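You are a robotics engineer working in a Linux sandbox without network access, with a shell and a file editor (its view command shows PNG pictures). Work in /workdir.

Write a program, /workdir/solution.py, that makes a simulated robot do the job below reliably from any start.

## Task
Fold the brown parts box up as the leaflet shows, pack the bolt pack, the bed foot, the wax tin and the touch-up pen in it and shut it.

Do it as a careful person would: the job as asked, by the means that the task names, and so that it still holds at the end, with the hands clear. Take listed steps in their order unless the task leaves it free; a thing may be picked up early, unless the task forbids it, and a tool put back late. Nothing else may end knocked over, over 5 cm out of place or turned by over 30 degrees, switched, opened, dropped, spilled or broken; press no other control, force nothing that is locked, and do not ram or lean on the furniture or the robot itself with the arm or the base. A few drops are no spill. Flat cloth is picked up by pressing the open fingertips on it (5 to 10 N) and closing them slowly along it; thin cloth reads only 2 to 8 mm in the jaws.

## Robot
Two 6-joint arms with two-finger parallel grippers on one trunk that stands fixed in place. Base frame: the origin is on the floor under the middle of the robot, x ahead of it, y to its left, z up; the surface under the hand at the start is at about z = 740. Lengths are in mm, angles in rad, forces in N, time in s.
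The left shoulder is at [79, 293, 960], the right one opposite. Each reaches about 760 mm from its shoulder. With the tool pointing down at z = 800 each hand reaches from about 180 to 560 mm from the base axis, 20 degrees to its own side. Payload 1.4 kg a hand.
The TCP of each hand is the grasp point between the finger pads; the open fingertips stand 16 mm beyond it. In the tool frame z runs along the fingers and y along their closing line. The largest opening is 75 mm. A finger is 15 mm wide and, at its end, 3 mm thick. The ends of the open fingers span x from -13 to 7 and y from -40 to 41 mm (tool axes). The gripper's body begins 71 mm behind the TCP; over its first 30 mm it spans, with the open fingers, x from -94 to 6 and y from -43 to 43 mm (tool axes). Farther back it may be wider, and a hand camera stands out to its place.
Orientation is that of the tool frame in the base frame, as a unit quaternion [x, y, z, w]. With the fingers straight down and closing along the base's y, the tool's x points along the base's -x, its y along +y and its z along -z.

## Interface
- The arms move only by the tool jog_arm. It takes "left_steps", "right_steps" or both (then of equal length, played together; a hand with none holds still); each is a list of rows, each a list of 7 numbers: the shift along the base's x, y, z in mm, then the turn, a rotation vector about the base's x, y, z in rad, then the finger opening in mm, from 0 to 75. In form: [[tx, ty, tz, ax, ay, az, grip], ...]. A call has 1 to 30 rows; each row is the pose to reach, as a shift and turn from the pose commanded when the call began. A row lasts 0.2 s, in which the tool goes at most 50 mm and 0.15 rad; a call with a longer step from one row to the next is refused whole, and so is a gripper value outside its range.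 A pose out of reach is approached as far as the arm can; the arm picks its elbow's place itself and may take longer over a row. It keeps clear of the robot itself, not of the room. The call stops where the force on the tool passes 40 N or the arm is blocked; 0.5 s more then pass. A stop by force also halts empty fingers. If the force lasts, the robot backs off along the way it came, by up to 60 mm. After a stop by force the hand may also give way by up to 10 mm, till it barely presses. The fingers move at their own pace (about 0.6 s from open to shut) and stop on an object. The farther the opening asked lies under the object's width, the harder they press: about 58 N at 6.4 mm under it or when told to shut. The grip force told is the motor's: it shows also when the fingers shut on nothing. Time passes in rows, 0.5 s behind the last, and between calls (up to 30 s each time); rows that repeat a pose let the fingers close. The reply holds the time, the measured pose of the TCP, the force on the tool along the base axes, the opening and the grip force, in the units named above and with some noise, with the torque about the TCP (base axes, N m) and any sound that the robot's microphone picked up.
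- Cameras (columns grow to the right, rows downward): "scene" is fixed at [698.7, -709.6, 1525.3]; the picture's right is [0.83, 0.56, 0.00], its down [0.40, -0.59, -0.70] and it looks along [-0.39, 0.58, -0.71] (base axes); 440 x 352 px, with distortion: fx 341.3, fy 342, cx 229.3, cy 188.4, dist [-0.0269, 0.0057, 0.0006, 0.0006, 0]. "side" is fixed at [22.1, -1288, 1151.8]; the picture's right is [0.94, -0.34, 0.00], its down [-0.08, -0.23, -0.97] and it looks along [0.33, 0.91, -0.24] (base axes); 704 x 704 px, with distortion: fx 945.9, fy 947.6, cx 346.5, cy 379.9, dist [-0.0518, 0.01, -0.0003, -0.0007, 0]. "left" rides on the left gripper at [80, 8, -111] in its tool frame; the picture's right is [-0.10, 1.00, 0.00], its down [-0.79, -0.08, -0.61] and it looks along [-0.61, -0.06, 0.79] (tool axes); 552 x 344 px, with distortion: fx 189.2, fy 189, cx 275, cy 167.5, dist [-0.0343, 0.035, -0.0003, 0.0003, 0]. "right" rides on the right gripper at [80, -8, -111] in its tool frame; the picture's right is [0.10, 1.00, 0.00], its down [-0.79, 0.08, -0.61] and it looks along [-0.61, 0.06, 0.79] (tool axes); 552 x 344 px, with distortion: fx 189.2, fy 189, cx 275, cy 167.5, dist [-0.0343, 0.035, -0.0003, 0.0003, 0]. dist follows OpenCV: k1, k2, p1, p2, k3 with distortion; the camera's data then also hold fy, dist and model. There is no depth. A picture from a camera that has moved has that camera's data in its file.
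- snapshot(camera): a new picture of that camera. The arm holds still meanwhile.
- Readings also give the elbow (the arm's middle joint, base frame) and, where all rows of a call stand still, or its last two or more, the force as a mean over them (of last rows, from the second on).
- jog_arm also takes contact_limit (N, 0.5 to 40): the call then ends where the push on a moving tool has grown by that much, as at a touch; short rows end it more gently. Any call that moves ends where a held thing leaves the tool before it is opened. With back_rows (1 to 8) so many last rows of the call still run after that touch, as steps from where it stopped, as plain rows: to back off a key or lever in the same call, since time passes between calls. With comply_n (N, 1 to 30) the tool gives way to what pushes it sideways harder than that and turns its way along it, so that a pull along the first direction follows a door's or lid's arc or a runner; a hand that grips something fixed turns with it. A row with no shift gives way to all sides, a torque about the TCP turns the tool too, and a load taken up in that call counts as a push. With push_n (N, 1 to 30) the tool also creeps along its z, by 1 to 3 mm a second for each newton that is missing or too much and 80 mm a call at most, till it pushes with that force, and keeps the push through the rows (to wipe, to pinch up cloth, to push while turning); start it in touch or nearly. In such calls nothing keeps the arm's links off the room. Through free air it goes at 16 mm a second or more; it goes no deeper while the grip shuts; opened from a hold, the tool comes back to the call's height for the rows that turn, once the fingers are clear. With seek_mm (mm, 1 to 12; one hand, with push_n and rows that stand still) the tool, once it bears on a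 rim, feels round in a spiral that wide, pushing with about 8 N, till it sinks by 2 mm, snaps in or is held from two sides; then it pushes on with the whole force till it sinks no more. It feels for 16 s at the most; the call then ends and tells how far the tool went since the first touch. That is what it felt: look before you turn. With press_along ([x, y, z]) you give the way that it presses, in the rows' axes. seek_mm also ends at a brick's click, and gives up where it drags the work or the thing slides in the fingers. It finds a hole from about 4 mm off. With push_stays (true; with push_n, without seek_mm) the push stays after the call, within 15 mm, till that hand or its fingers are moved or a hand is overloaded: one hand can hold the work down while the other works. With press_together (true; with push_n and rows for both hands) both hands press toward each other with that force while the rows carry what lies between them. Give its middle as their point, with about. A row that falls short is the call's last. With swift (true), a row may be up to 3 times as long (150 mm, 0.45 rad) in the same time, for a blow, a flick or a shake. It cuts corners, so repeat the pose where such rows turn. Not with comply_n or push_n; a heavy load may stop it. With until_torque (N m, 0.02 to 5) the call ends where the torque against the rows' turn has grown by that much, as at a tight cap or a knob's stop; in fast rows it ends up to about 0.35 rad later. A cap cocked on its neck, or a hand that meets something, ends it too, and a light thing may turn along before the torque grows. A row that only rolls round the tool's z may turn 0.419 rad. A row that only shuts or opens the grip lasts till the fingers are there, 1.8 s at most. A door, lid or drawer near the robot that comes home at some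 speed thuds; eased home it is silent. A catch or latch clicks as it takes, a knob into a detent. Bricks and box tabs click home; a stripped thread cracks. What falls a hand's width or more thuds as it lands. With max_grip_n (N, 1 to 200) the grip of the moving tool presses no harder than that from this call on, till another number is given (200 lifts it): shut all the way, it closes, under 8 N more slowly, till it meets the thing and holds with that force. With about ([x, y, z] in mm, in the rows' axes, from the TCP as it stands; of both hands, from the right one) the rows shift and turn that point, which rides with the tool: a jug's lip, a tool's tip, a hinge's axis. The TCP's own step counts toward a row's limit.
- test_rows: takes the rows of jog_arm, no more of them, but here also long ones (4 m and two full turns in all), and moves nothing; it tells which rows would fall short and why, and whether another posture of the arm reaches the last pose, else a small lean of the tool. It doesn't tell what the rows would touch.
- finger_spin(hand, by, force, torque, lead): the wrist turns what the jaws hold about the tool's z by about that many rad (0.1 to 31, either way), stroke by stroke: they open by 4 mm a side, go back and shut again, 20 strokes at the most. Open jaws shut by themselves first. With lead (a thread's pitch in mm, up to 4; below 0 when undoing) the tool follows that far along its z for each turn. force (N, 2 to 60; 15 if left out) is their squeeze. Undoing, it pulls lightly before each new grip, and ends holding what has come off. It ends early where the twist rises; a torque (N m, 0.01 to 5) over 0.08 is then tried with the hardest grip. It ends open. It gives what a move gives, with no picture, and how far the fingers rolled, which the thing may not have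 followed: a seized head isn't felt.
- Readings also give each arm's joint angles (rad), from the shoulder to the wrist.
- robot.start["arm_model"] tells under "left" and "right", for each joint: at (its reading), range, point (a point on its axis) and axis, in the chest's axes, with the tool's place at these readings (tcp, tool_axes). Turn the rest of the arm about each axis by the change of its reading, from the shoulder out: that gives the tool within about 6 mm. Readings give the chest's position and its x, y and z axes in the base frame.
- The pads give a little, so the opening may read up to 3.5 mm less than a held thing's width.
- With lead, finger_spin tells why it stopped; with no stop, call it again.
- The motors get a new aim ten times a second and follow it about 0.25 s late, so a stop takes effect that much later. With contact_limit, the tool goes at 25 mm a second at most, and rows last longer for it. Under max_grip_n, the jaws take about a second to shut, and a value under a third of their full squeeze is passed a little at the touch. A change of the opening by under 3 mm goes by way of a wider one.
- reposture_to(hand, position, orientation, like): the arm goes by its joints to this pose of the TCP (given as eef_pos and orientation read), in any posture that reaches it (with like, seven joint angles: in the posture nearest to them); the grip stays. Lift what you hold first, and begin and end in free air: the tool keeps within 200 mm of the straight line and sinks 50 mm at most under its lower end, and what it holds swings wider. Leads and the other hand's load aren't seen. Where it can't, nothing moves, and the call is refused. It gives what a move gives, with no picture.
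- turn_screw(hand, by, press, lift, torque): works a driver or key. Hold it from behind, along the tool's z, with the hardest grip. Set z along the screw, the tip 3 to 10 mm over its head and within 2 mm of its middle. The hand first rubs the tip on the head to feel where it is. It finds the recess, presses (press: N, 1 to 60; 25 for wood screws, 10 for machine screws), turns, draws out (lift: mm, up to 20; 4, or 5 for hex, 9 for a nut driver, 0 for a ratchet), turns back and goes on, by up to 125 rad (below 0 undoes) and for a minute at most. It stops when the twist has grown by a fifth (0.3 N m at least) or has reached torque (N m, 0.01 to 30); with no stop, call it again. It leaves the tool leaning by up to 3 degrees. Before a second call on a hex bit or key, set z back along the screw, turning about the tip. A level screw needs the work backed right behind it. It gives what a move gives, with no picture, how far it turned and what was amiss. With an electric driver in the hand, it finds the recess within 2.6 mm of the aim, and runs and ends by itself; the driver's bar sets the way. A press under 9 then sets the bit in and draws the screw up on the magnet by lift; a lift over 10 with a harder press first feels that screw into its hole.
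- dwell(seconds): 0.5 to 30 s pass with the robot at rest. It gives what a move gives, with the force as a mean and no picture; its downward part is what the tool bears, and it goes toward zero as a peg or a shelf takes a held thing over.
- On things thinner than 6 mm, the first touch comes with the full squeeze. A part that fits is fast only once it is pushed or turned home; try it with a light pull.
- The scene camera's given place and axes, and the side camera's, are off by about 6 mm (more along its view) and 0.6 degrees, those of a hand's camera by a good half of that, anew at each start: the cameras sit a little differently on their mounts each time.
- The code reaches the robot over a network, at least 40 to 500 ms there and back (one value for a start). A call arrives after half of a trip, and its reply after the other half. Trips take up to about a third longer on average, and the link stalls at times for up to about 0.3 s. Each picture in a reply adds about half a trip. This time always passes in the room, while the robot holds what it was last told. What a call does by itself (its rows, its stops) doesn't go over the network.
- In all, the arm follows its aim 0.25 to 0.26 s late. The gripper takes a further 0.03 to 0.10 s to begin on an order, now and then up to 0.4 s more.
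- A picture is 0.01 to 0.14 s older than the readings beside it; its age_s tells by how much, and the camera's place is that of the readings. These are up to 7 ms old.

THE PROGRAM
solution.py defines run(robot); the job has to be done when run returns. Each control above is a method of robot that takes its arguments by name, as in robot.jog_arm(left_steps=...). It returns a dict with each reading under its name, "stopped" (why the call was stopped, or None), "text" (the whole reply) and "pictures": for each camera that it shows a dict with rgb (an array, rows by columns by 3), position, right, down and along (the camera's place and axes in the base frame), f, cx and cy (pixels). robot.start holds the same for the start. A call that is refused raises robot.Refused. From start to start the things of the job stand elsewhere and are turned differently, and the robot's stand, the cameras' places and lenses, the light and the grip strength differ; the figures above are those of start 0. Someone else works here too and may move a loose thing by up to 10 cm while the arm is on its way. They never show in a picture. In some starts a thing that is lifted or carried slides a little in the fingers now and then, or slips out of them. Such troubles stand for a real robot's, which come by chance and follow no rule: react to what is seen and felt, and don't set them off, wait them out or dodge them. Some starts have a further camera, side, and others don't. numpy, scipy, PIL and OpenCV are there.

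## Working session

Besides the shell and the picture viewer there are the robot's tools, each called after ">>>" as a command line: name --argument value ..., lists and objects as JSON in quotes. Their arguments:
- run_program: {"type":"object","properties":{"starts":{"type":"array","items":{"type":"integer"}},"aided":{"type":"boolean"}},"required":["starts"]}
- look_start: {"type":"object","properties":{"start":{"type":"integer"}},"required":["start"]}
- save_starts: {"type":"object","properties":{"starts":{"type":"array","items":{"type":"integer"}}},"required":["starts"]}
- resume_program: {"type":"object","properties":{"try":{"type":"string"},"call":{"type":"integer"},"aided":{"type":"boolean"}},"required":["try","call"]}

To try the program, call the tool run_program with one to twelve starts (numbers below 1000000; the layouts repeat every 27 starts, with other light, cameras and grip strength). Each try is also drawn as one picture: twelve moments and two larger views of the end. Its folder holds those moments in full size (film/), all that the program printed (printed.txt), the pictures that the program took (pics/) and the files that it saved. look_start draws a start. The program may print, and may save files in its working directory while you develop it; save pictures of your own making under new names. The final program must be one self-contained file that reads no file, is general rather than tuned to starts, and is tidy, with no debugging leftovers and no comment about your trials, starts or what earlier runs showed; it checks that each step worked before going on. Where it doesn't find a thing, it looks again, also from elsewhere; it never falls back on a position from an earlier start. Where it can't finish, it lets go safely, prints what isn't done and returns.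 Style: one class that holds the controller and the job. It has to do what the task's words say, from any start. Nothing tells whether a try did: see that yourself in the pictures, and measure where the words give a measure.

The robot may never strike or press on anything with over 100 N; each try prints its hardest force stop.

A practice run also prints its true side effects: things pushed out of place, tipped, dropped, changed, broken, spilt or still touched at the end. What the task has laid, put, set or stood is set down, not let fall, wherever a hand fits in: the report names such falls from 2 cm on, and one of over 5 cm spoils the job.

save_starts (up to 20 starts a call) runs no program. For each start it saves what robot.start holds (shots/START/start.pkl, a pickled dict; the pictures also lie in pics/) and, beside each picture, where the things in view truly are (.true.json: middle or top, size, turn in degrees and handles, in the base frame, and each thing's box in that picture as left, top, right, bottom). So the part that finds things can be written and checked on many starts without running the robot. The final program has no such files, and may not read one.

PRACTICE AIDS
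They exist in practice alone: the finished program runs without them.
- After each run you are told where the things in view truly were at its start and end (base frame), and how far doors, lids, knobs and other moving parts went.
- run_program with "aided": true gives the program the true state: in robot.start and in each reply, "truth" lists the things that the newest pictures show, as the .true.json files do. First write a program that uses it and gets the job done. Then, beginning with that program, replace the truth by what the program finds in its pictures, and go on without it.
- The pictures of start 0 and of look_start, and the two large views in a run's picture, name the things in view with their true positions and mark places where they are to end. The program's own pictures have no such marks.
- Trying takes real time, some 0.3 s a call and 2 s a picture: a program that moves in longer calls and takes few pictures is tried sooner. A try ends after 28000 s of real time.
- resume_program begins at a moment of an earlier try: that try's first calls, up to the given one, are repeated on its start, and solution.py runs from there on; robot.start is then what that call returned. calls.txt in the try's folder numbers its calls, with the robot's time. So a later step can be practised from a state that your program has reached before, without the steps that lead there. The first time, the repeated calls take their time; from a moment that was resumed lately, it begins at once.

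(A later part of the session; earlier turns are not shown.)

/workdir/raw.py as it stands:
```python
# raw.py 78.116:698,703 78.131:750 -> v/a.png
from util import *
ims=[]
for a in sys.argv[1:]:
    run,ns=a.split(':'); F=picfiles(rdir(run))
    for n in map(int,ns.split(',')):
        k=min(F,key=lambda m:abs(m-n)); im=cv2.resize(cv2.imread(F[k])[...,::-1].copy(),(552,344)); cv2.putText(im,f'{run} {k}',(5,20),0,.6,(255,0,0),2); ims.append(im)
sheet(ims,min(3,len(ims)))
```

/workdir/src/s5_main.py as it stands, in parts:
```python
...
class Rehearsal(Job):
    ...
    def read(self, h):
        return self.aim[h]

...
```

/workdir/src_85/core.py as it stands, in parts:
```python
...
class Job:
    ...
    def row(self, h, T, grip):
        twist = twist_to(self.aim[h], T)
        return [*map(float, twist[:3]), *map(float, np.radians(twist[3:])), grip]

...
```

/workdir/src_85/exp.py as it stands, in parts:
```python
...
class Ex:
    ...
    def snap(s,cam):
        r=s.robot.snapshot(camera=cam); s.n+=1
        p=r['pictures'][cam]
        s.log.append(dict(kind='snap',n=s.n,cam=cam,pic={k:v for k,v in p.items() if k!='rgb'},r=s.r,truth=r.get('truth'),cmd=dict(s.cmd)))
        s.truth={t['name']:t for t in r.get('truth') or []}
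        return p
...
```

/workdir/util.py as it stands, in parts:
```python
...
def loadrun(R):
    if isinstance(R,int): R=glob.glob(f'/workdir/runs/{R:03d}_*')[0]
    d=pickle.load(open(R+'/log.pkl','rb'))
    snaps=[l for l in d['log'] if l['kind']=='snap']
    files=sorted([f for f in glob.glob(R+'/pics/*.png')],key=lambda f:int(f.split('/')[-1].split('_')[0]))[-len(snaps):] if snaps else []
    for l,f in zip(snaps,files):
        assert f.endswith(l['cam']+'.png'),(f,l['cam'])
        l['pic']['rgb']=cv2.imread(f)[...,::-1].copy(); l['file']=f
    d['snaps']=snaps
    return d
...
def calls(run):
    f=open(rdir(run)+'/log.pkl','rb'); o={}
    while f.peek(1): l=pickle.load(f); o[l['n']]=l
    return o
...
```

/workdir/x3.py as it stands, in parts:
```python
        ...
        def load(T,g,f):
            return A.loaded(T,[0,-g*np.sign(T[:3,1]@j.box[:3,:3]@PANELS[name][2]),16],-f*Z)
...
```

View /workdir/runs/086_start221/film.png

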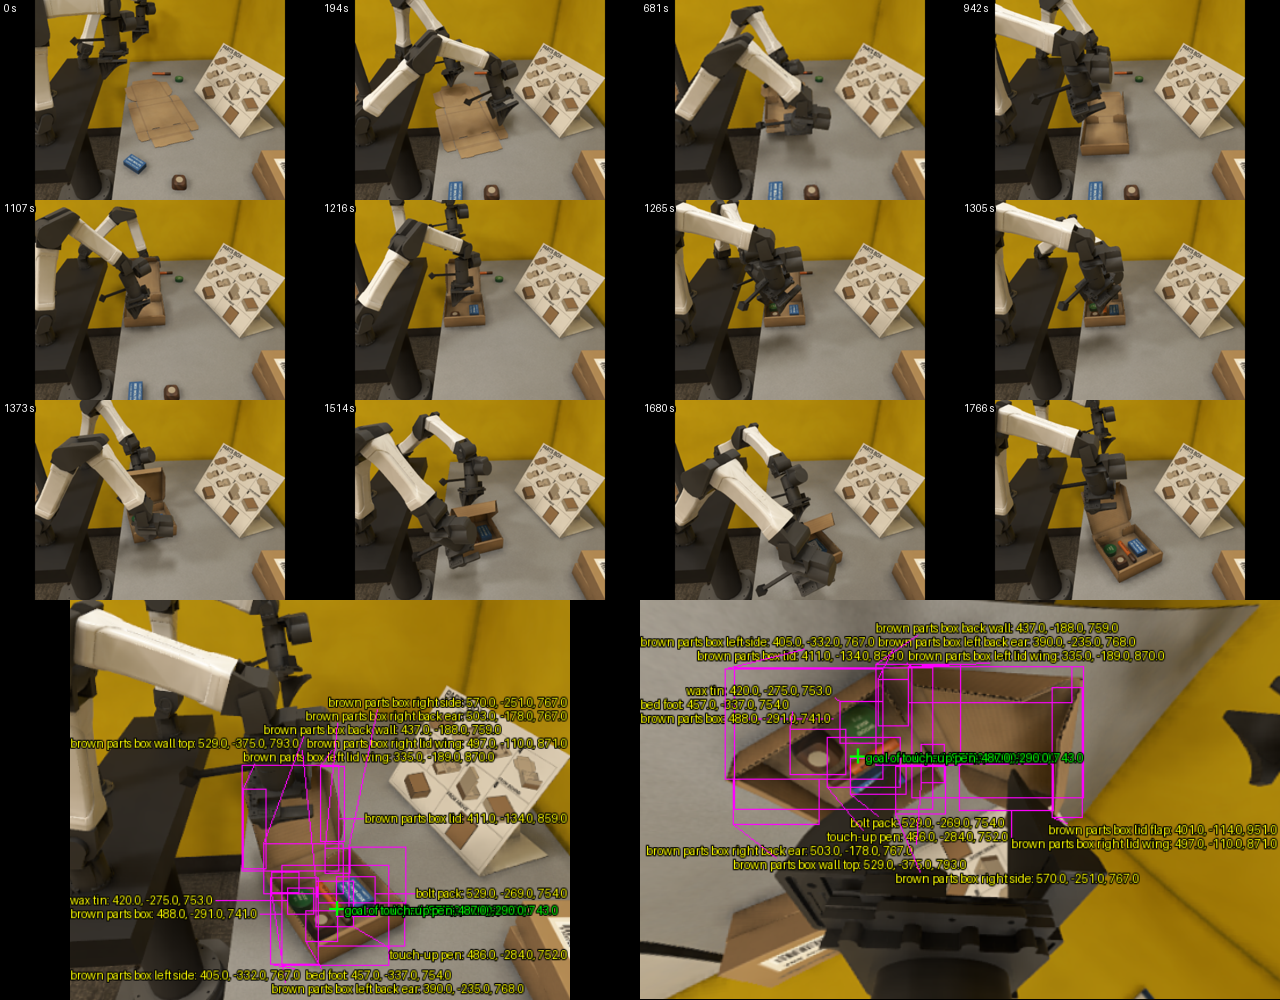

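```bash
cd /workdir && for s in 221 229 231 233; do echo $s; grep dwell runs/086_start$s/calls.txt | tail -12 | awk '{printf "%s(%s) ",$1,$2}'; echo; ls runs/086_start$s/pics | grep png | sort -n | tail -75 | grep -v "side\|scene" | sed 's/.png//' | tr '\n' ' '; echo; done; python3 raw.py 86.221:849,850,852,855,857,858,879,881,882
```

```text
221
315(481.4) 332(525.1) 359(576.0) 373(616.9) 537(860.2) 572(936.8) 606(1006.1) 666(1097.7) 907(1418.0) 912(1445.6) 979(1581.1) 984(1608.5) 
857_left 858_right 860_left 881_left 882_right 887_left 888_right 893_right 916_left 917_right 925_left 926_right 934_left 935_right 943_left 944_right 955_left 956_right 961_left 962_right 966_right 986_left 987_right 996_left 997_right 1005_left 1006_right 1015_left 1016_right 1027_left 1028_right 1033_left 1034_right 1039_right 1059_left 1060_right 1065_left 1066_right 1072_left 1073_right 
229
387(661.6) 401(703.6) 587(993.3) 616(1056.0) 648(1119.5) 710(1218.7) 741(1282.4) 771(1343.2) 967(1620.9) 971(1646.9) 1020(1767.5) 1024(1792.2) 
895_left 896_right 899_left 916_left 917_right 920_left 921_right 924_left 925_right 928_left 929_right 931_left 952_left 953_right 958_left 959_right 963_right 986_left 987_right 997_left 998_right 1008_left 1009_right 1014_left 1015_right 1019_right 1040_left 1041_right 1050_left 1051_right 1061_left 1062_right 1067_left 1068_right 1073_right 1094_left 1095_right 1100_left 1101_right 1107_left 1108_right 
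231
418(700.3) 639(1011.9) 673(1082.8) 693(1134.4) 725(1193.6) 786(1287.0) 815(1345.4) 843(1401.6) 1040(1662.1) 1044(1687.9) 1110(1818.2) 1114(1842.3) 
1003_left 1004_right 1007_left 1008_right 1011_left 1012_right 1014_left 1033_left 1034_right 1039_left 1040_right 1044_right 1065_left 1066_right 1074_left 1075_right 1085_left 1086_right 1091_left 1092_right 1096_right 1116_left 1117_right 1126_left 1127_right 1135_left 1136_right 1144_left 1145_right 1155_left 1156_right 1161_left 1162_right 1167_right 1189_left 1190_right 1195_left 1196_right 1202_left 1203_right 
233
308(509.0) 323(550.9) 351(607.5) 366(648.8) 517(876.1) 548(943.0) 579(1008.8) 625(1088.5) 853(1404.7) 858(1433.7) 940(1579.5) 944(1603.5) 
1036_left 1037_right 1040_left 1041_right 1046_left 1047_right 1049_right 1052_left 1053_right 1056_left 1057_right 1062_left 1063_right 1065_right 1068_left 1069_right 1072_left 1073_right 1078_left 1079_right 1081_right 1084_left 1085_right 1088_left 1089_right 1094_left 1095_right 1097_right 1100_left 1101_right 1104_left 1105_right 1110_left 1111_right 1113_right 1116_left 1117_right 1120_left 1121_right 1126_left 1127_right Traceback (most recent call last):
  File "/workdir/raw.py", line 5, in <module>
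    run,ns=a.split(':'); F=picfiles(rdir(run))
                           ~~~~~~~~^^^^^^^^^^^
  File "/workdir/util.py", line 79, in picfiles
    ns=[]; f=open(d+'/log.pkl','rb')
             ~~~~^^^^^^^^^^^^^^^^^^^
FileNotFoundError: [Errno 2] No such file or directory: '/workdir/runs/086_start221/log.pkl'
```

View /workdir/v/a.png

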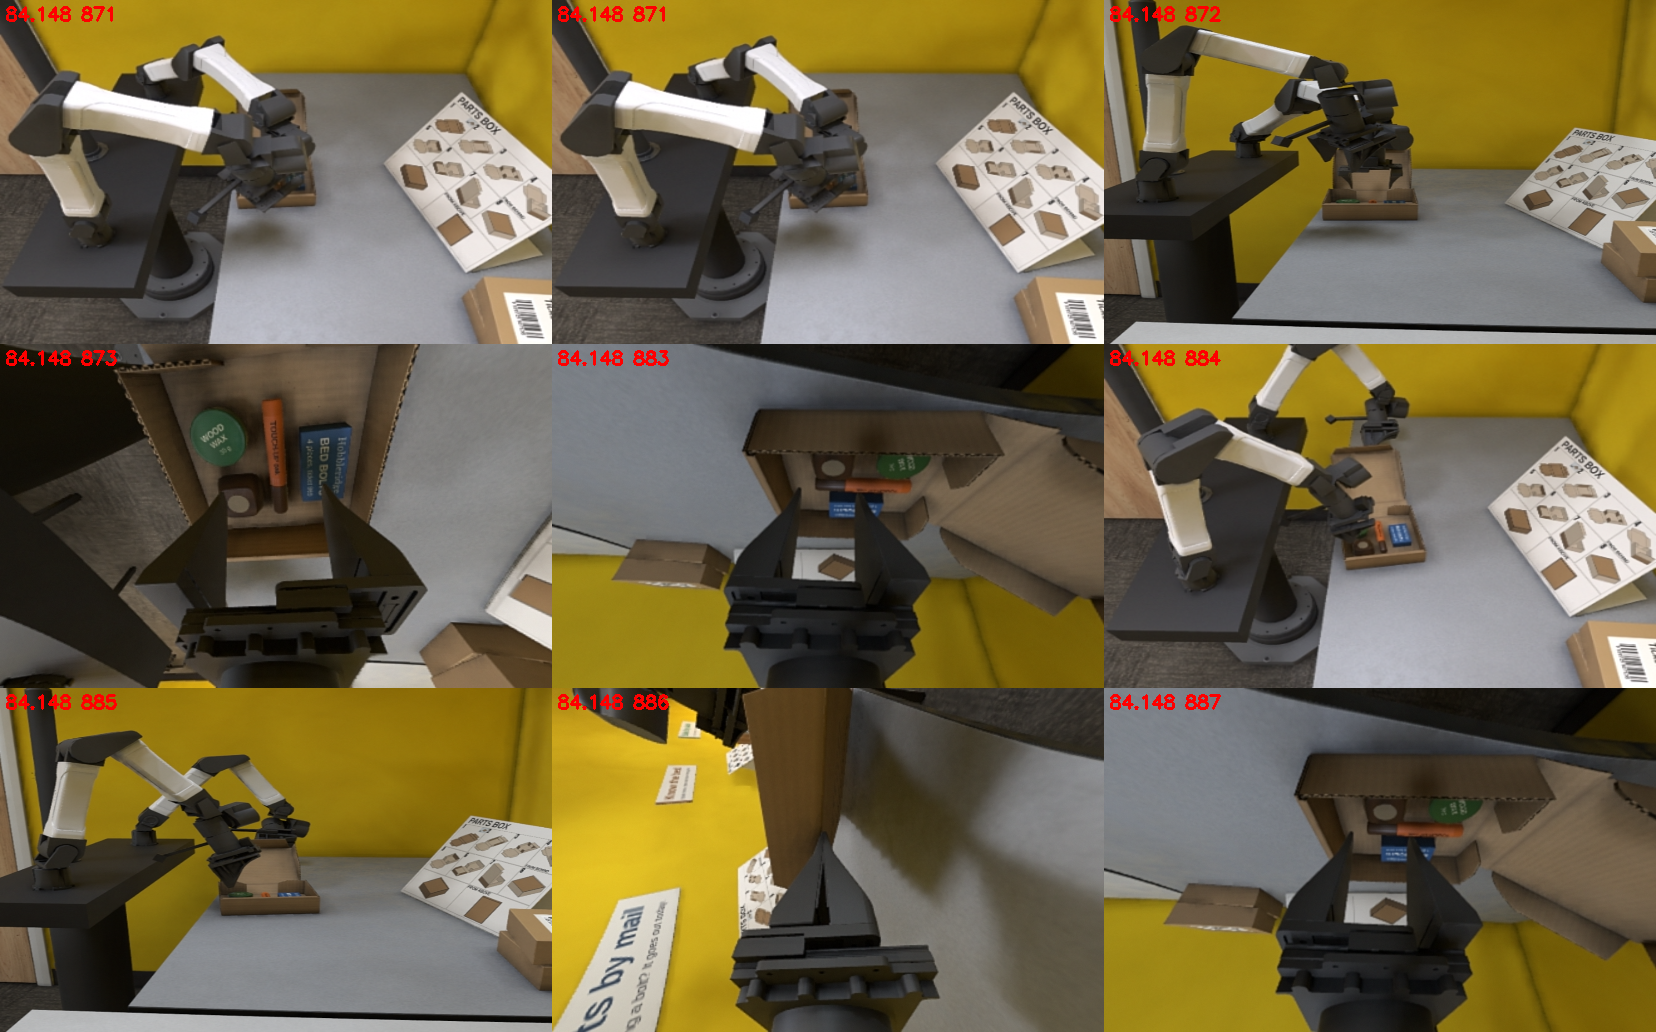

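```bash
cd /workdir && cat > pn.py <<'EOF'
# pn.py 86.221:893,914 (picture numbers) -> v/a.png
import sys,glob,cv2,numpy as np
ims=[]
for a in sys.argv[1:]:
    run,ns=a.split(':'); r,s=run.split('.')
    for n in ns.split(','):
        f=glob.glob(f'/workdir/runs/{int(r):03d}_start{s}/pics/{int(n):03d}_*.png')[0]; im=cv2.imread(f)
        if 'side' in f: im=im[200:544,100:652]
        if 'scene' in f: im=cv2.resize(im[60:232,70:346],(552,344),interpolation=cv2.INTER_CUBIC)
        im=im.copy(); cv2.putText(im,f'{run} {n}',(5,20),0,.6,(0,0,255),2); ims.append(im)
c=min(3,len(ims))
while len(ims)%c: ims.append(0*ims[0])
cv2.imwrite('/workdir/v/a.png',np.vstack([np.hstack(ims[i:i+c]) for i in range(0,len(ims),c)]))
EOF
python3 pn.py 86.221:887,888,893,914,915,916,917,923,926
```

```text
(no output)
```

View /workdir/v/a.png

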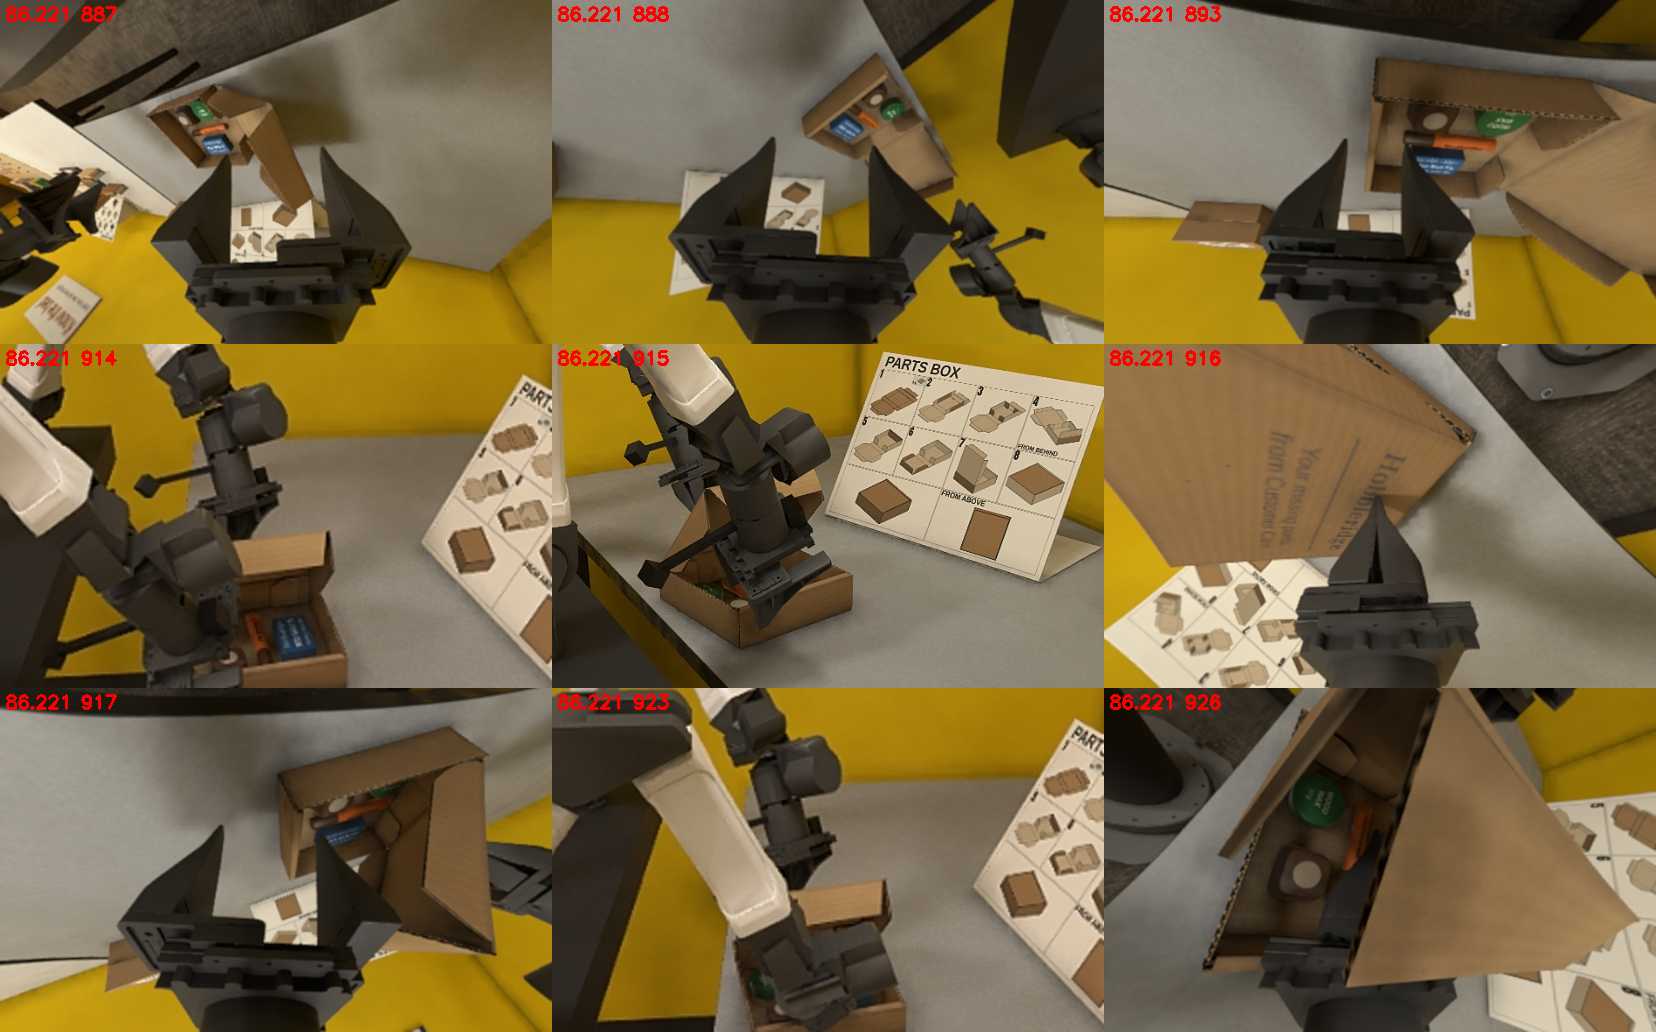

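```bash
cd /workdir && cat > cl.py <<'EOF'
# cl.py 86.229 from to : calls with picture numbers
import sys,glob,os,json
r,s=sys.argv[1].split('.'); d=f'/workdir/runs/{int(r):03d}_start{s}'
P=sorted((int(os.path.basename(f).split('_')[0]),os.path.basename(f)[:-4].split('_')[1]) for f in glob.glob(d+'/pics/*.png'))
P=[p for p in P if p[0]>0]; i=0; o=[]
for l in open(d+'/calls.txt'):
    w=l.split()
    if not w[0].isdigit(): continue
    n=int(w[0]); t=''
    if w[3]=='snapshot': t=f'{P[i][1][:2]}{P[i][0]}'; i+=1
    elif w[3]=='dwell': t=f'DWELL@{n}'
    else: t='.' if w[3]=='jog_arm' else w[3]
    if int(sys.argv[2])<=n<=int(sys.argv[3]): o.append(t)
print(' '.join(o).replace(' .','.'))
EOF
python3 cl.py 86.229 648 790; python3 cl.py 86.231 725 860; python3 cl.py 86.233 770 860
```

```text
DWELL@648... sc686 si687 le688 ri689. ri691. le693......... sc703 si704 le705 ri706. ri708. le710......... sc720 si721 le722 ri723.. ri726................. DWELL@710.... sc749 si750 le751 ri752.. ri755................... DWELL@741.... sc780 si781 le782 ri783.. ri786.................. DWELL@771.... sc810 si811 le812 ri813 sc814 si815 le816 ri817 sc818 si819 le820 ri821 sc822 si823 le824
DWELL@725... sc767 si768 le769 ri770. ri772. le774......... sc784 si785 le786 ri787. ri789. le791......... sc801 si802 le803 ri804.. ri807................ DWELL@786.... sc829 si830 le831 ri832.. ri835................. DWELL@815.... sc858 si859 le860 ri861.. ri864................ DWELL@843.... sc886 si887 le888 ri889 sc890 si891 le892 ri893 sc894 si895 le896 ri897 sc898
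. le809................ sc826 si827 le828 ri829.. sc832 si833 le834 ri835... ri839.................. sc858 si859 le860 ri861..... sc867 si868 le869 ri870..... sc876 si877 le878 ri879..... sc885 si886 le887 ri888.. DWELL@853.... DWELL@858 sc897 si898
```

```bash
cd /workdir && python3 pn.py 86.229:726,755,786 86.231:807,835,864 86.233:839,861,870
```

```text
(no output)
```

View /workdir/v/a.png

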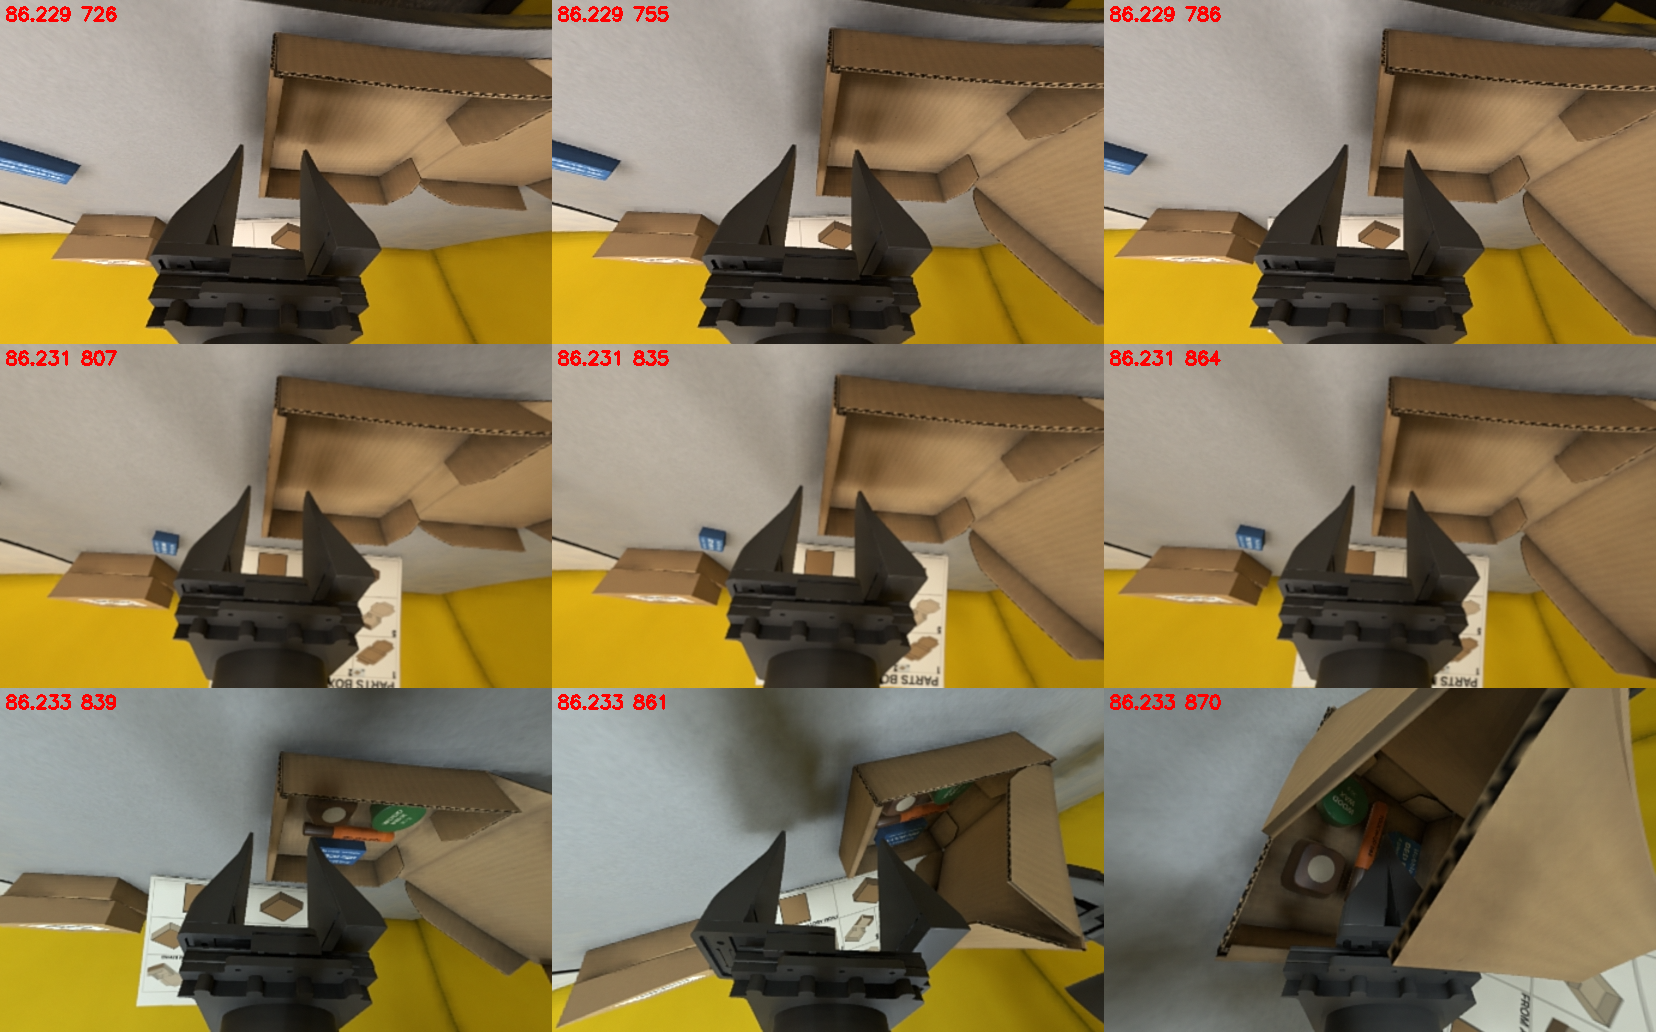

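```bash
cd /workdir && for d in runs/085_start* runs/084_start* runs/078_start*; do echo -n "${d:5} "; grep -h "^ear back" $d/log.txt | sed 's/ear back //; s/np.float64//g' | tr '\n' ' '; grep -h obs $d/log.txt | grep -o "be+=[0-9]*([0-9]*) be-=[0-9]*([0-9]*)" | head -2 | tr '\n' ' ';  grep -A8 "== raising the back" $d/log.txt | grep -o "back=[0-9]*([0-9]*) lid=[0-9]*([0-9]*)\|#[0-9]" | head -4| tr '\n' ' '; echo; done
```

```text
085_start143 ear+ (1, -10, -19.870809518695037, 148.75807440508157) ear- (-1, -10, 12.24897378124635, 150.0) be+=80(77) be-=99(90) #0 #0 
085_start144 ear+ (1, -10, -19.015002499277884, 148.81156234379512) ear- (-1, -20, 3.6203994133047246, 150.0) be+=86(86) be-=92(89) #0 #0 
085_start145 ear+ (1, -10, -19.462065980839668, 148.78362087619752) ear- (-1, -10, 8.929459624022344, 150.0) be+=82(82) be-=96(90) #0 #0 
085_start146 ear+ (1, -10, 1.801663042892594, 150.11260394018078) ear- (-1, -20, 6.941562641662125, 150.0) be+=82(83) be-=97(89) #0 back=38(39) lid=7(5) #0 
085_start149 ear+ (1, -10, -19.420419720640275, 148.78622376745997) ear- (-1, -20, 3.6069933452672664, 150.0) be+=82(83) be-=91(89) #0 #0 
085_start151 ear+ (1, -10, 1.9939407861292526, 150.12462129913308) ear- (-1, -20, 5.867112674009713, 150.0) be+=85(88) be-=98(90) #0 #0 
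085_start153 ear+ (1, -10, -16.873182187615843, 148.945426113274) ear- (-1, -20, 9.836594211481778, 150.0) be+=81(82) be-=91(89) #0 #0 
085_start156 ear+ (1, -10, -17.30067854230816, 148.91870759110574) ear- (-1, -20, 5.289607286949762, 150.0) be+=81(83) be-=95(89) #0 #0 
085_start158 ear+ (1, -10, -17.695684042769845, 148.8940197473269) ear- (1, -10, -16.120777569374, 66.93961121531301) ear- (-1, 0, 38.877358587524306, 150.0) be+=80(80) be-=38(38) be+=81(80) be-=91(89) #0 back=40(40) lid=17(17) #0 
085_start159 ear+ (1, -10, -17.290450238789564, 148.91934686007565) ear- (-1, -20, 11.796032124382851, 150.0) be+=78(80) be-=91(89) #0 #0 
085_start160 ear+ (1, -10, 1.5390251003456275, 150.0961890687716) ear- (-1, -20, 7.821609804483064, 150.0) be+=85(81) be-=96(89) #0 #0 
085_start161 ear+ (1, -10, -18.003929023384295, 148.87475443603847) ear- (-1, -20, 12.191215250891666, 150.0) be+=79(80) be-=85(89) be+=80(90) be-=84(90) #0 back=37(38) lid=9(8) #0 
084_start135 ear+ (1, -10, -17.119377517596718, 148.9300389051502) ear- (-1, -20, 7.866340482890289, 150.0) ear+ (1, -20, 75.895205594272, 154.743450349642) be+=76(81) be-=93(89) be+=90(91) be-=95(89) #0 #0 
084_start137 ear+ (1, -10, 1.6315682880736873, 150.1019730180046) ear- (-1, -10, 8.48002163169039, 150.0) be+=83(84) be-=97(89) #0 #0 
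084_start139 ear+ (1, -10, 0.6811699596579928, 150.0425731224786) ear- (-1, -20, 4.238338465495369, 150.0) be+=84(85) be-=89(89) #0 #0 
084_start140 ear+ (1, -10, 1.0338050407935544, 150.0646128150496) ear- (-1, -20, 9.698548141537055, 150.0) be+=84(82) be-=92(90) #0 #0 
084_start142 ear+ (1, -10, 2.5237546520480656, 150.157734665753) ear- (-1, -20, 7.17342656292673, 150.0) be+=79(81) be-=91(89) #0 #0 
084_start143 ear+ (1, -10, -20.31894142538061, 148.7300661609137) ear- (-1, -20, 10.18526728784336, 150.0) be+=81(80) be-=92(90) 
084_start144 ear+ (1, -10, -17.59243581255887, 148.90047276171506) ear- (-1, -20, 5.203897581912406, 150.0) ear- (-1, -10, 8.097075414588378, 150.0) ear- (-1, -20, 6.548146271965027, 150.0) ear- (-1, -20, 6.437480383157358, 150.0) ear- (-1, -20, 6.507451563416284, 150.0) ear- (-1, -20, 6.784776245375776, 150.0) be+=85(85) be-=4(89) be+=84(85) be-=2(89) 
084_start145 ear+ (1, -10, -17.86543049728699, 148.88341059391956) ear- (-1, -20, 4.157606805425836, 150.0) be+=83(82) be-=89(89) #0 #0 
084_start146 ear+ (1, -10, 1.5597911405848706, 150.09748694628655) ear- (-1, -10, 11.791652555414375, 150.0) be+=83(82) be-=97(90) #0 #0 
084_start148 ear+ (1, -10, -16.05880317467562, 148.99632480158277) ear- (-1, -20, 13.115656536809709, 150.0) be+=79(80) be-=91(89) #0 back=38(37) lid=7(6) #0 
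084_start158 ear+ (1, -10, -17.813019846386844, 148.88668625960082) ear- (1, -10, -16.070398238763826, 66.96480088061809) ear- (-1, 0, 38.96614134099647, 150.0) ear+ (1, -20, 72.24111303506912, 154.51506956469183) be+=77(78) be-=39(38) be+=73(78) be-=91(90) #0 #0 
084_start161 ear+ (1, -10, -16.71360936850361, 148.95539941446856) ear- (-1, -20, 6.733394385790076, 150.0) be+=80(83) be-=89(89) #0 back=39(40) lid=8(6) #0 
078_start109 ear+ (1, -10, -15.196927363248928, 149.05019203979694) ear- (-1, -20, 10.826492915202973, 150.0) ear+ (1, -20, 76.12763182919203, 154.7579769893245) be+=77(79) be-=93(89) be+=87(90) be-=91(89) #0 back=38(40) lid=6(3) #0 
078_start112 ear+ (1, -10, -16.81933591726341, 148.94879150517104) ear- (-1, -20, 4.893104890494941, 150.0) be+=82(85) be-=97(89) #0 back=39(41) lid=8(4) #0 
078_start115 ear+ (1, -10, 1.9386610727069327, 150.12116631704419) ear- (-1, -20, 2.3274243350458095, 150.0) be+=87(85) be-=100(89) #0 #0 
078_start116 ear+ (1, -10, 2.5298650515232888, 150.1581165657202) ear- (-1, -20, 7.335141610833489, 150.0) be+=82(82) be-=103(90) #0 #0 
078_start118 ear+ (1, -10, -1.1093658537703792, 149.93066463413936) ear- (-1, -20, 2.511839695639628, 150.0) be+=90(86) be-=96(90) #0 back=41(41) lid=6(5) #0 
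078_start120 ear+ (1, -10, 2.3088976013902727, 150.14430610008688) ear- (-1, -10, 12.808020107218745, 150.0) be+=80(82) be-=102(89) #0 #0 
078_start123 ear+ (1, -10, -17.130062023225094, 148.92937112354844) ear- (-1, -20, 11.328721741646286, 150.0) be+=79(80) be-=90(89) #0 #0 
078_start127 ear+ (1, -10, 1.6596433718002874, 150.10372771073753) ear- (-1, -20, 9.039535810868273, 150.0) be+=88(81) be-=92(89) #0 back=40(39) lid=5(5) #0 
078_start131 ear+ (1, -10, 0.8897525201064251, 150.05560953250665) ear- (-1, -20, 10.064241819877573, 150.0) ear+ (1, -20, 75.22833525327029, 154.7017709533294) be+=75(80) be-=90(89) be+=88(89) be-=89(89) #0 #0 
078_start134 
```

```bash
cd /workdir && cat > t48.py <<'EOF'
from util import *
import re
ims=[]
for d in sorted(glob.glob('runs/085_start*')+glob.glob('runs/084_start*')):
    L=open(d+'/log.txt').read(); m=re.search(r'== raising the back wall #0 M(\d+)',L)
    if not m: continue
    n0=int(m[1]); f=open(d+'/log.pkl','rb'); row=[]; T={}
    while True:
        try: e=pickle.load(f)
        except EOFError: break
        for t in e['r'].get('truth') or []: T[t['name'][16:]]=t.get('now')
        if n0<=e['n']<n0+36 and e['name']=='snapshot':
            s=' '.join(f"{T[k]:.0f}" for k in ('right back ear','left back ear','back wall','lid'))
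            if not row or row[-1]!=s: row.append(s)
    print(d[5:],' | '.join(row))
EOF
python3 t48.py; python3 - <<'EOF'
import cv2,glob,numpy as np
ims=[]
for s,n in ((229,726),(229,755),(231,807),(231,835),(221,0),(233,0)):
    if not n:
        import subprocess,re
        c={221:666,233:625}[s]; o=subprocess.run(f'python3 cl.py 86.{s} {c-25} {c}',shell=True,capture_output=True,text=True).stdout; n=int(re.findall(r'ri(\d+)',o)[-1])
    im=cv2.imread(glob.glob(f'/workdir/runs/086_start{s}/pics/{n}_*.png')[0])[70:230,340:552]; im=cv2.resize(im,None,fx=2.5,fy=2.5,interpolation=cv2.INTER_CUBIC); cv2.putText(im,f'{s} {n}',(5,20),0,.6,(0,0,255),2); ims.append(im)
cv2.imwrite('/workdir/v/a.png',np.vstack([np.hstack([ims[0],ims[2],ims[4]]),np.hstack([ims[1],ims[3],ims[5]])]))
EOF
```

```text
084_start135 90 88 0 0 | 90 88 -0 0 | 90 89 41 -0
084_start137 83 89 0 -0 | 86 90 41 -1
084_start139 84 88 0 -0 | 86 89 41 -0
084_start140 82 89 -0 -0 | 82 89 0 -0 | 85 90 41 -1
084_start142 80 88 0 -0 | 85 90 42 -0
084_start145 81 88 -0 0 | 85 90 41 0
084_start146 82 89 0 -0 | 85 90 41 -1
084_start148 79 88 -0 0 | 85 90 37 6
084_start158 90 89 0 -0 | 90 90 42 -0
084_start161 88 82 -0 0 | 89 85 40 6
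085_start143 76 89 0 -0 | 85 90 41 0
085_start144 85 88 -0 -0 | 85 88 0 -0 | 86 90 42 -0
085_start145 81 89 0 -0 | 85 90 41 -0
085_start146 82 89 -0 -0 | 82 89 0 -0 | 85 90 39 5
085_start149 82 88 -0 -0 | 82 88 0 -0 | 86 89 41 -0
085_start151 88 89 0 0 | 88 89 -0 0 | 89 90 41 -0
085_start153 81 88 -0 -0 | 81 88 0 -0 | 85 90 41 -0
085_start156 82 89 0 0 | 82 89 -0 0 | 86 90 41 -1
085_start158 79 89 0 -0 | 85 90 40 17
085_start159 78 89 0 -0 | 85 90 41 -1
085_start160 80 89 0 0 | 80 89 -0 0 | 85 90 42 -0
085_start161 88 79 -0 0 | 89 85 38 8
```

View /workdir/v/a.png

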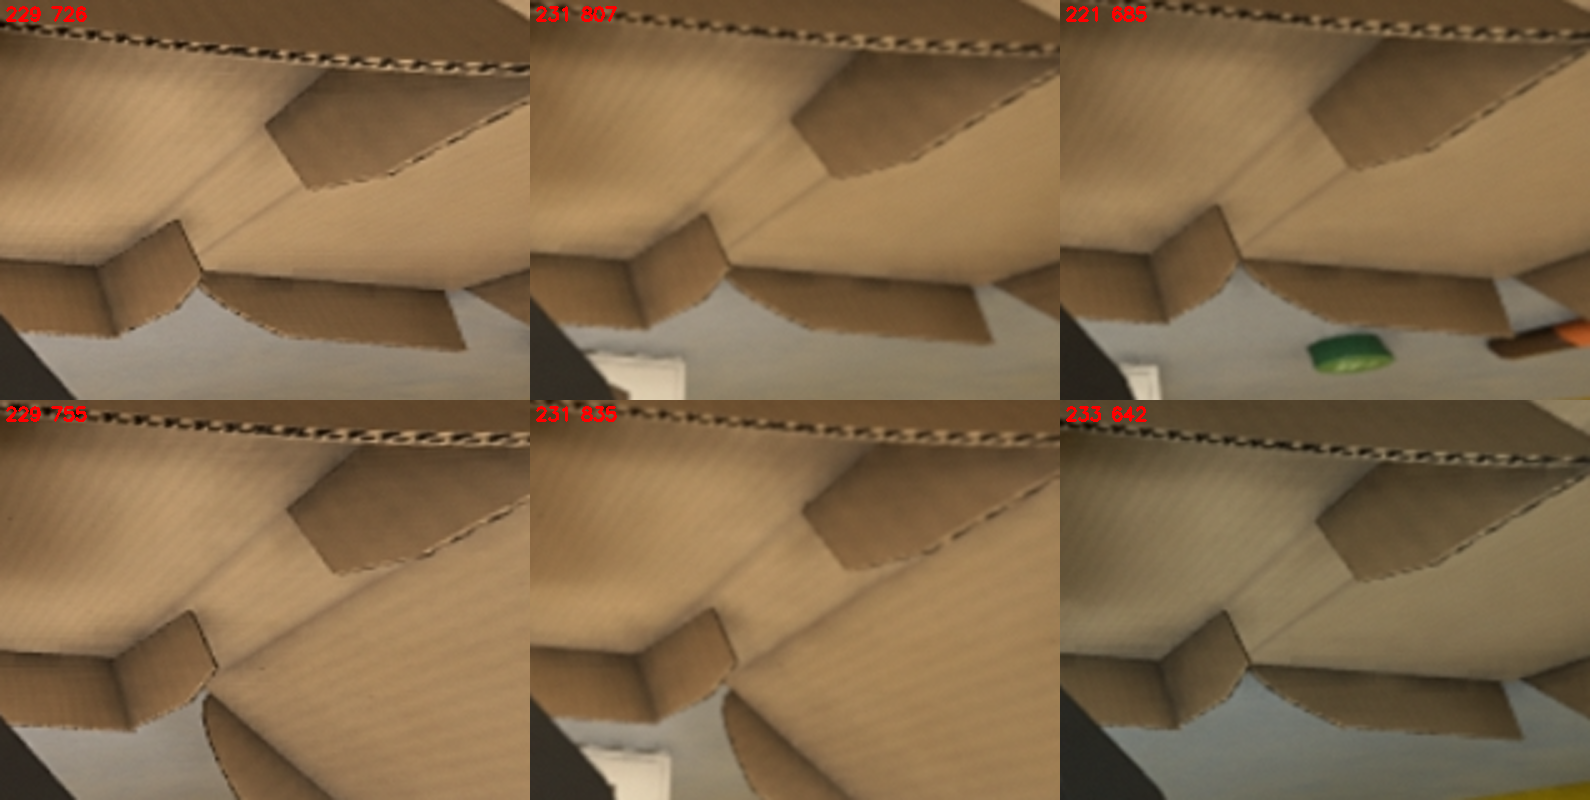

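```bash
cd /workdir && grep -h -A1 " half " runs/085_start*/log.txt | grep -v "^--" | cut -c1-130; cat dry.py
```

```text
896 half r tip -45,-91,25 g 8.7/53 | dB 4,0,1,0 back=90 inner=102 lid=34 top=78
907 obs 0.79 box 411,-18,3 mv 0,-1,0 err 4,1,1,0 top=88(78) inner=92(101) flap=80(86)
860 half r tip -45,-91,25 g 8.9/50 | dB -4,1,1,-1 back=90 flap=85 inner=101 lid=34 top=79 w+=87 w-=85
871 obs 0.90 box 389,-20,3 mv -1,0,-1 err -4,1,1,0 top=88(79)
875 half r tip -46,-90,25 g 8.8/58 | dB 8,0,0,0 back=90 inner=100 lid=32
886 obs 0.82 box 404,-19,4 mv -2,-2,0 err 10,2,0,-1 top=88(80) inner=92(99)
833 half r tip -45,-91,26 g 8.4/58 | dB -4,0,0,-1 back=90 flap=86 lid=35 w-=91
844 obs 0.86 box 392,-18,2 mv 1,1,-1 err -5,-1,0,0 top=88(80) inner=92(99)
852 half r tip -44,-91,25 g 8.9/50 | dB -4,2,0,-1 back=90 flap=86 inner=101 lid=34 top=79 w+=88 w-=85
863 obs 0.80 box 391,-18,3 mv 1,-1,-1 err -5,2,0,0 top=88(79) inner=92(100)
859 half r tip -46,-91,24 g 8.3/58 | dB -3,-3,0,0 back=90 flap=85 lid=33 top=81 w+=88 w-=91
870 obs 0.89 box 396,-17,2 mv 0,-1,-1 err -3,-2,0,0 top=88(81) inner=92(98)
879 half r tip -46,-91,25 g 8.5/51 | dB 8,-2,1,-1 back=90 lid=34
890 obs 0.79 box 396,-11,1 mv 0,0,-1 err 8,-1,0,0 w+=76(88)
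849 half r tip -46,-91,26 g 8.8/58 | dB 1,-2,0,0 back=90 flap=85 lid=34 w-=89
860 obs 0.84 box 394,-8,1 mv 0,-1,-1 err 2,-1,0,0 w-=82(89)
929 half r tip -46,-91,26 g 8.6/54 | dB 2,2,0,0 back=88 flap=86 lid=37
940 obs 0.81 box 390,-22,3 mv 1,-1,0 err 1,2,-1,0 top=88(81) inner=92(98) w+=74(87)
849 half r tip -45,-90,25 g 8.3/58 | dB 0,-3,0,-1 back=90 flap=86 inner=103 lid=33 top=78 w-=85
860 obs 0.80 box 391,-17,4 mv 0,-1,-1 err -1,-2,-1,0 top=88(78) inner=92(101) be+=80(90)
849 half r tip -46,-91,25 g 8.6/52 | dB 0,-1,0,-1 back=90 flap=88 inner=101 lid=35 top=80 w-=91
860 obs 0.81 box 393,-22,4 mv 1,0,-1 err 0,-1,0,0 top=88(79)
944 half l tip -45,-91,26 g 8.7/60 | dB 5,0,0,0 back=90 flap=85 inner=100 lid=34 top=80 w+=87 w-=85
955 obs 0.88 box 393,21,-3 mv 0,2,0 err 5,-2,0,0 top=88(80) inner=92(99) be+=80(90) be-=84(90) w-=80(87)
import os; os.environ['OMP_NUM_THREADS']=os.environ['OPENBLAS_NUM_THREADS']='1'
from util import *
class Fake:
    class Refused(Exception): pass
    truth={}; n=0
    def __init__(s,st): s.start=st; s.T={h:readpose(st,h) for h in HANDS}; s.g=dict.fromkeys(HANDS,75.); s.t=0; s.thick=5; s.warn=set()
    def reply(s,text=''):
        r=dict(stopped=None,text=text,time_s=s.t); s.n+=1
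        for h in HANDS: r.update({h+'_eef_pos':s.T[h][:3,3],h+'_orientation':Rot.from_matrix(s.T[h][:3,:3]).as_quat(),h+'_joint angles':0,h+'_opening':max(s.g[h],s.thick)})
        return r
    def dwell(s,seconds): s.t+=seconds; return s.reply()
    def reposture_to(s,**k): return s.reply()
    def jog_arm(s,left_steps,right_steps,**kw):
        T0=dict(s.T); s.t+=.2*len(left_steps)+.8
        for rows in zip(left_steps,right_steps):
            B=[]
            for h,r in zip(HANDS,rows):
                assert 0<=r[6]<=75
                s.T[h]=twisted(T0[h],np.r_[r[:3],np.degrees(r[3:6])]); s.g[h]=r[6]; B.append(ARM[h].balls(s.T[h],r[6]))
                if ARM[h].solve(s.T[h])[1]<0: s.warn.add('OOR'+h[0])
                if stand_gap(B[-1])<0: s.warn.add('stand'+h[0])
                if s.j.leaflet_gap(B[-1])<-15: s.warn.add('leaf'+h[0])
                if (B[-1][:,1]+B[-1][:,3]).max()>s.j.wall-10: s.warn.add('wall')
            if gap(*B)<10: s.warn.add('arms')
        return s.reply()
class Dry(Job):
    loud=False
    def pr(s,*a):
        if s.loud: print(*a)
        if a[0] in('pry','bend','sharpen'): s.out.append(f'{a[0][0]}{ab(a[1])}:{a[2][0][0]}{a[3]:.0f}/{a[4]:.0f}'+(f't{a[6]}' if len(a)>5 else ''))
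        elif a[0]=='draw': s.opt=a[2]; s.out.append(f'draw{a[1][-4:]}@{a[3]}:{fmt(a[2])}')
        elif a[0]=='ear': s.out.append(f'{ab(a[1])}:{a[2][2]:.0f}/{a[2][3]:.0f}')
        elif ':' in a[0]: s.out.append('<'+a[0]+'>'); raise Unfinished
    def mark(s,w):
        if s.robot.warn: s.out.append(f'!{s.what}:{s.robot.warn}'); s.robot.warn=set()
        s.what=w
    def dbg(s,*a): pass
    terr=observe=confirm=find_item=close_look=dbg
    def look(s,*a): return []
    trim={}; locked=False; adrift=set()
    def glance(s,*a,**k): return 1
    def roll_over(s,h): super().roll_over(h); s.clicks+=2
    def skip(s): s.box=s.poses['back']; s.angles={n:0 if n in('base','back','lid') else 88 for n in PANELS}
    def carry(s,n,h,g,goal): s.out.append(f'{n[-4:]}>{fmt(goal[:2,3])}'); s.robot.thick=BREADTH[n]; super().carry(n,h,g,goal); s.robot.thick=5
def layout(i):
    f=f'v/lay{i}.pkl'
    if not os.path.exists(f):
        s=start(i); j=Job(Fake(s)); V=[]; T=truth(i)
        for c in ('scene','left','right','side'):
            v=View(s['pictures'][c]); v.camera=c
            for h in HANDS: v.hide_fingers(j.mount[h],75) if h==c else v.hide_balls(j.arm[h].balls(j.at(h),75))
            V.append(v)
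        j.find_bounds(V[:3]); j.leaflet=find_leaflet(V); o,R=boxframe(T); j.box=frame(R,o)*(np.sign(R[0,0]),1,1,1)
        j.items={n:frame(rot(Z,T[n]['yaw']+90*(n==PEN)),[*T[n]['centre'][:2],740]) for n in SHAPES}
        s.pop('pictures'); pickle.dump({k:v for k,v in j.__dict__.items() if k not in('robot','arm')},open(f,'wb'))
    j=Dry.__new__(Dry); j.__dict__.update(pickle.load(open(f,'rb'))); j.arm=ARM; j.robot=Fake(j.reply); j.robot.j=j; j.out=[]; j.what=''; return j
def go(j,stages):
    try:
        for h in sorted(HANDS,key=lambda h:abs(j.at(h)[1,3])): j.rest(h)
        for st in stages: st()
    except (Failed,Unfinished) as e: j.out.append(f'GAVE UP {e}')
    j.mark(''); return ' '.join(j.out)
if __name__=='__main__':
    for i in map(int,sys.argv[1:]):
        j=layout(i); t=time.time(); S=list(j.stages().values())[1:int(os.environ.get('STOP',99))]
        if os.environ.get('LATE'): S[1:5]=[j.skip]
        o=go(j,S); print(i,o,f't={j.robot.t:.0f} n={j.robot.n} cpu={time.time()-t:.0f}',flush=True)
```

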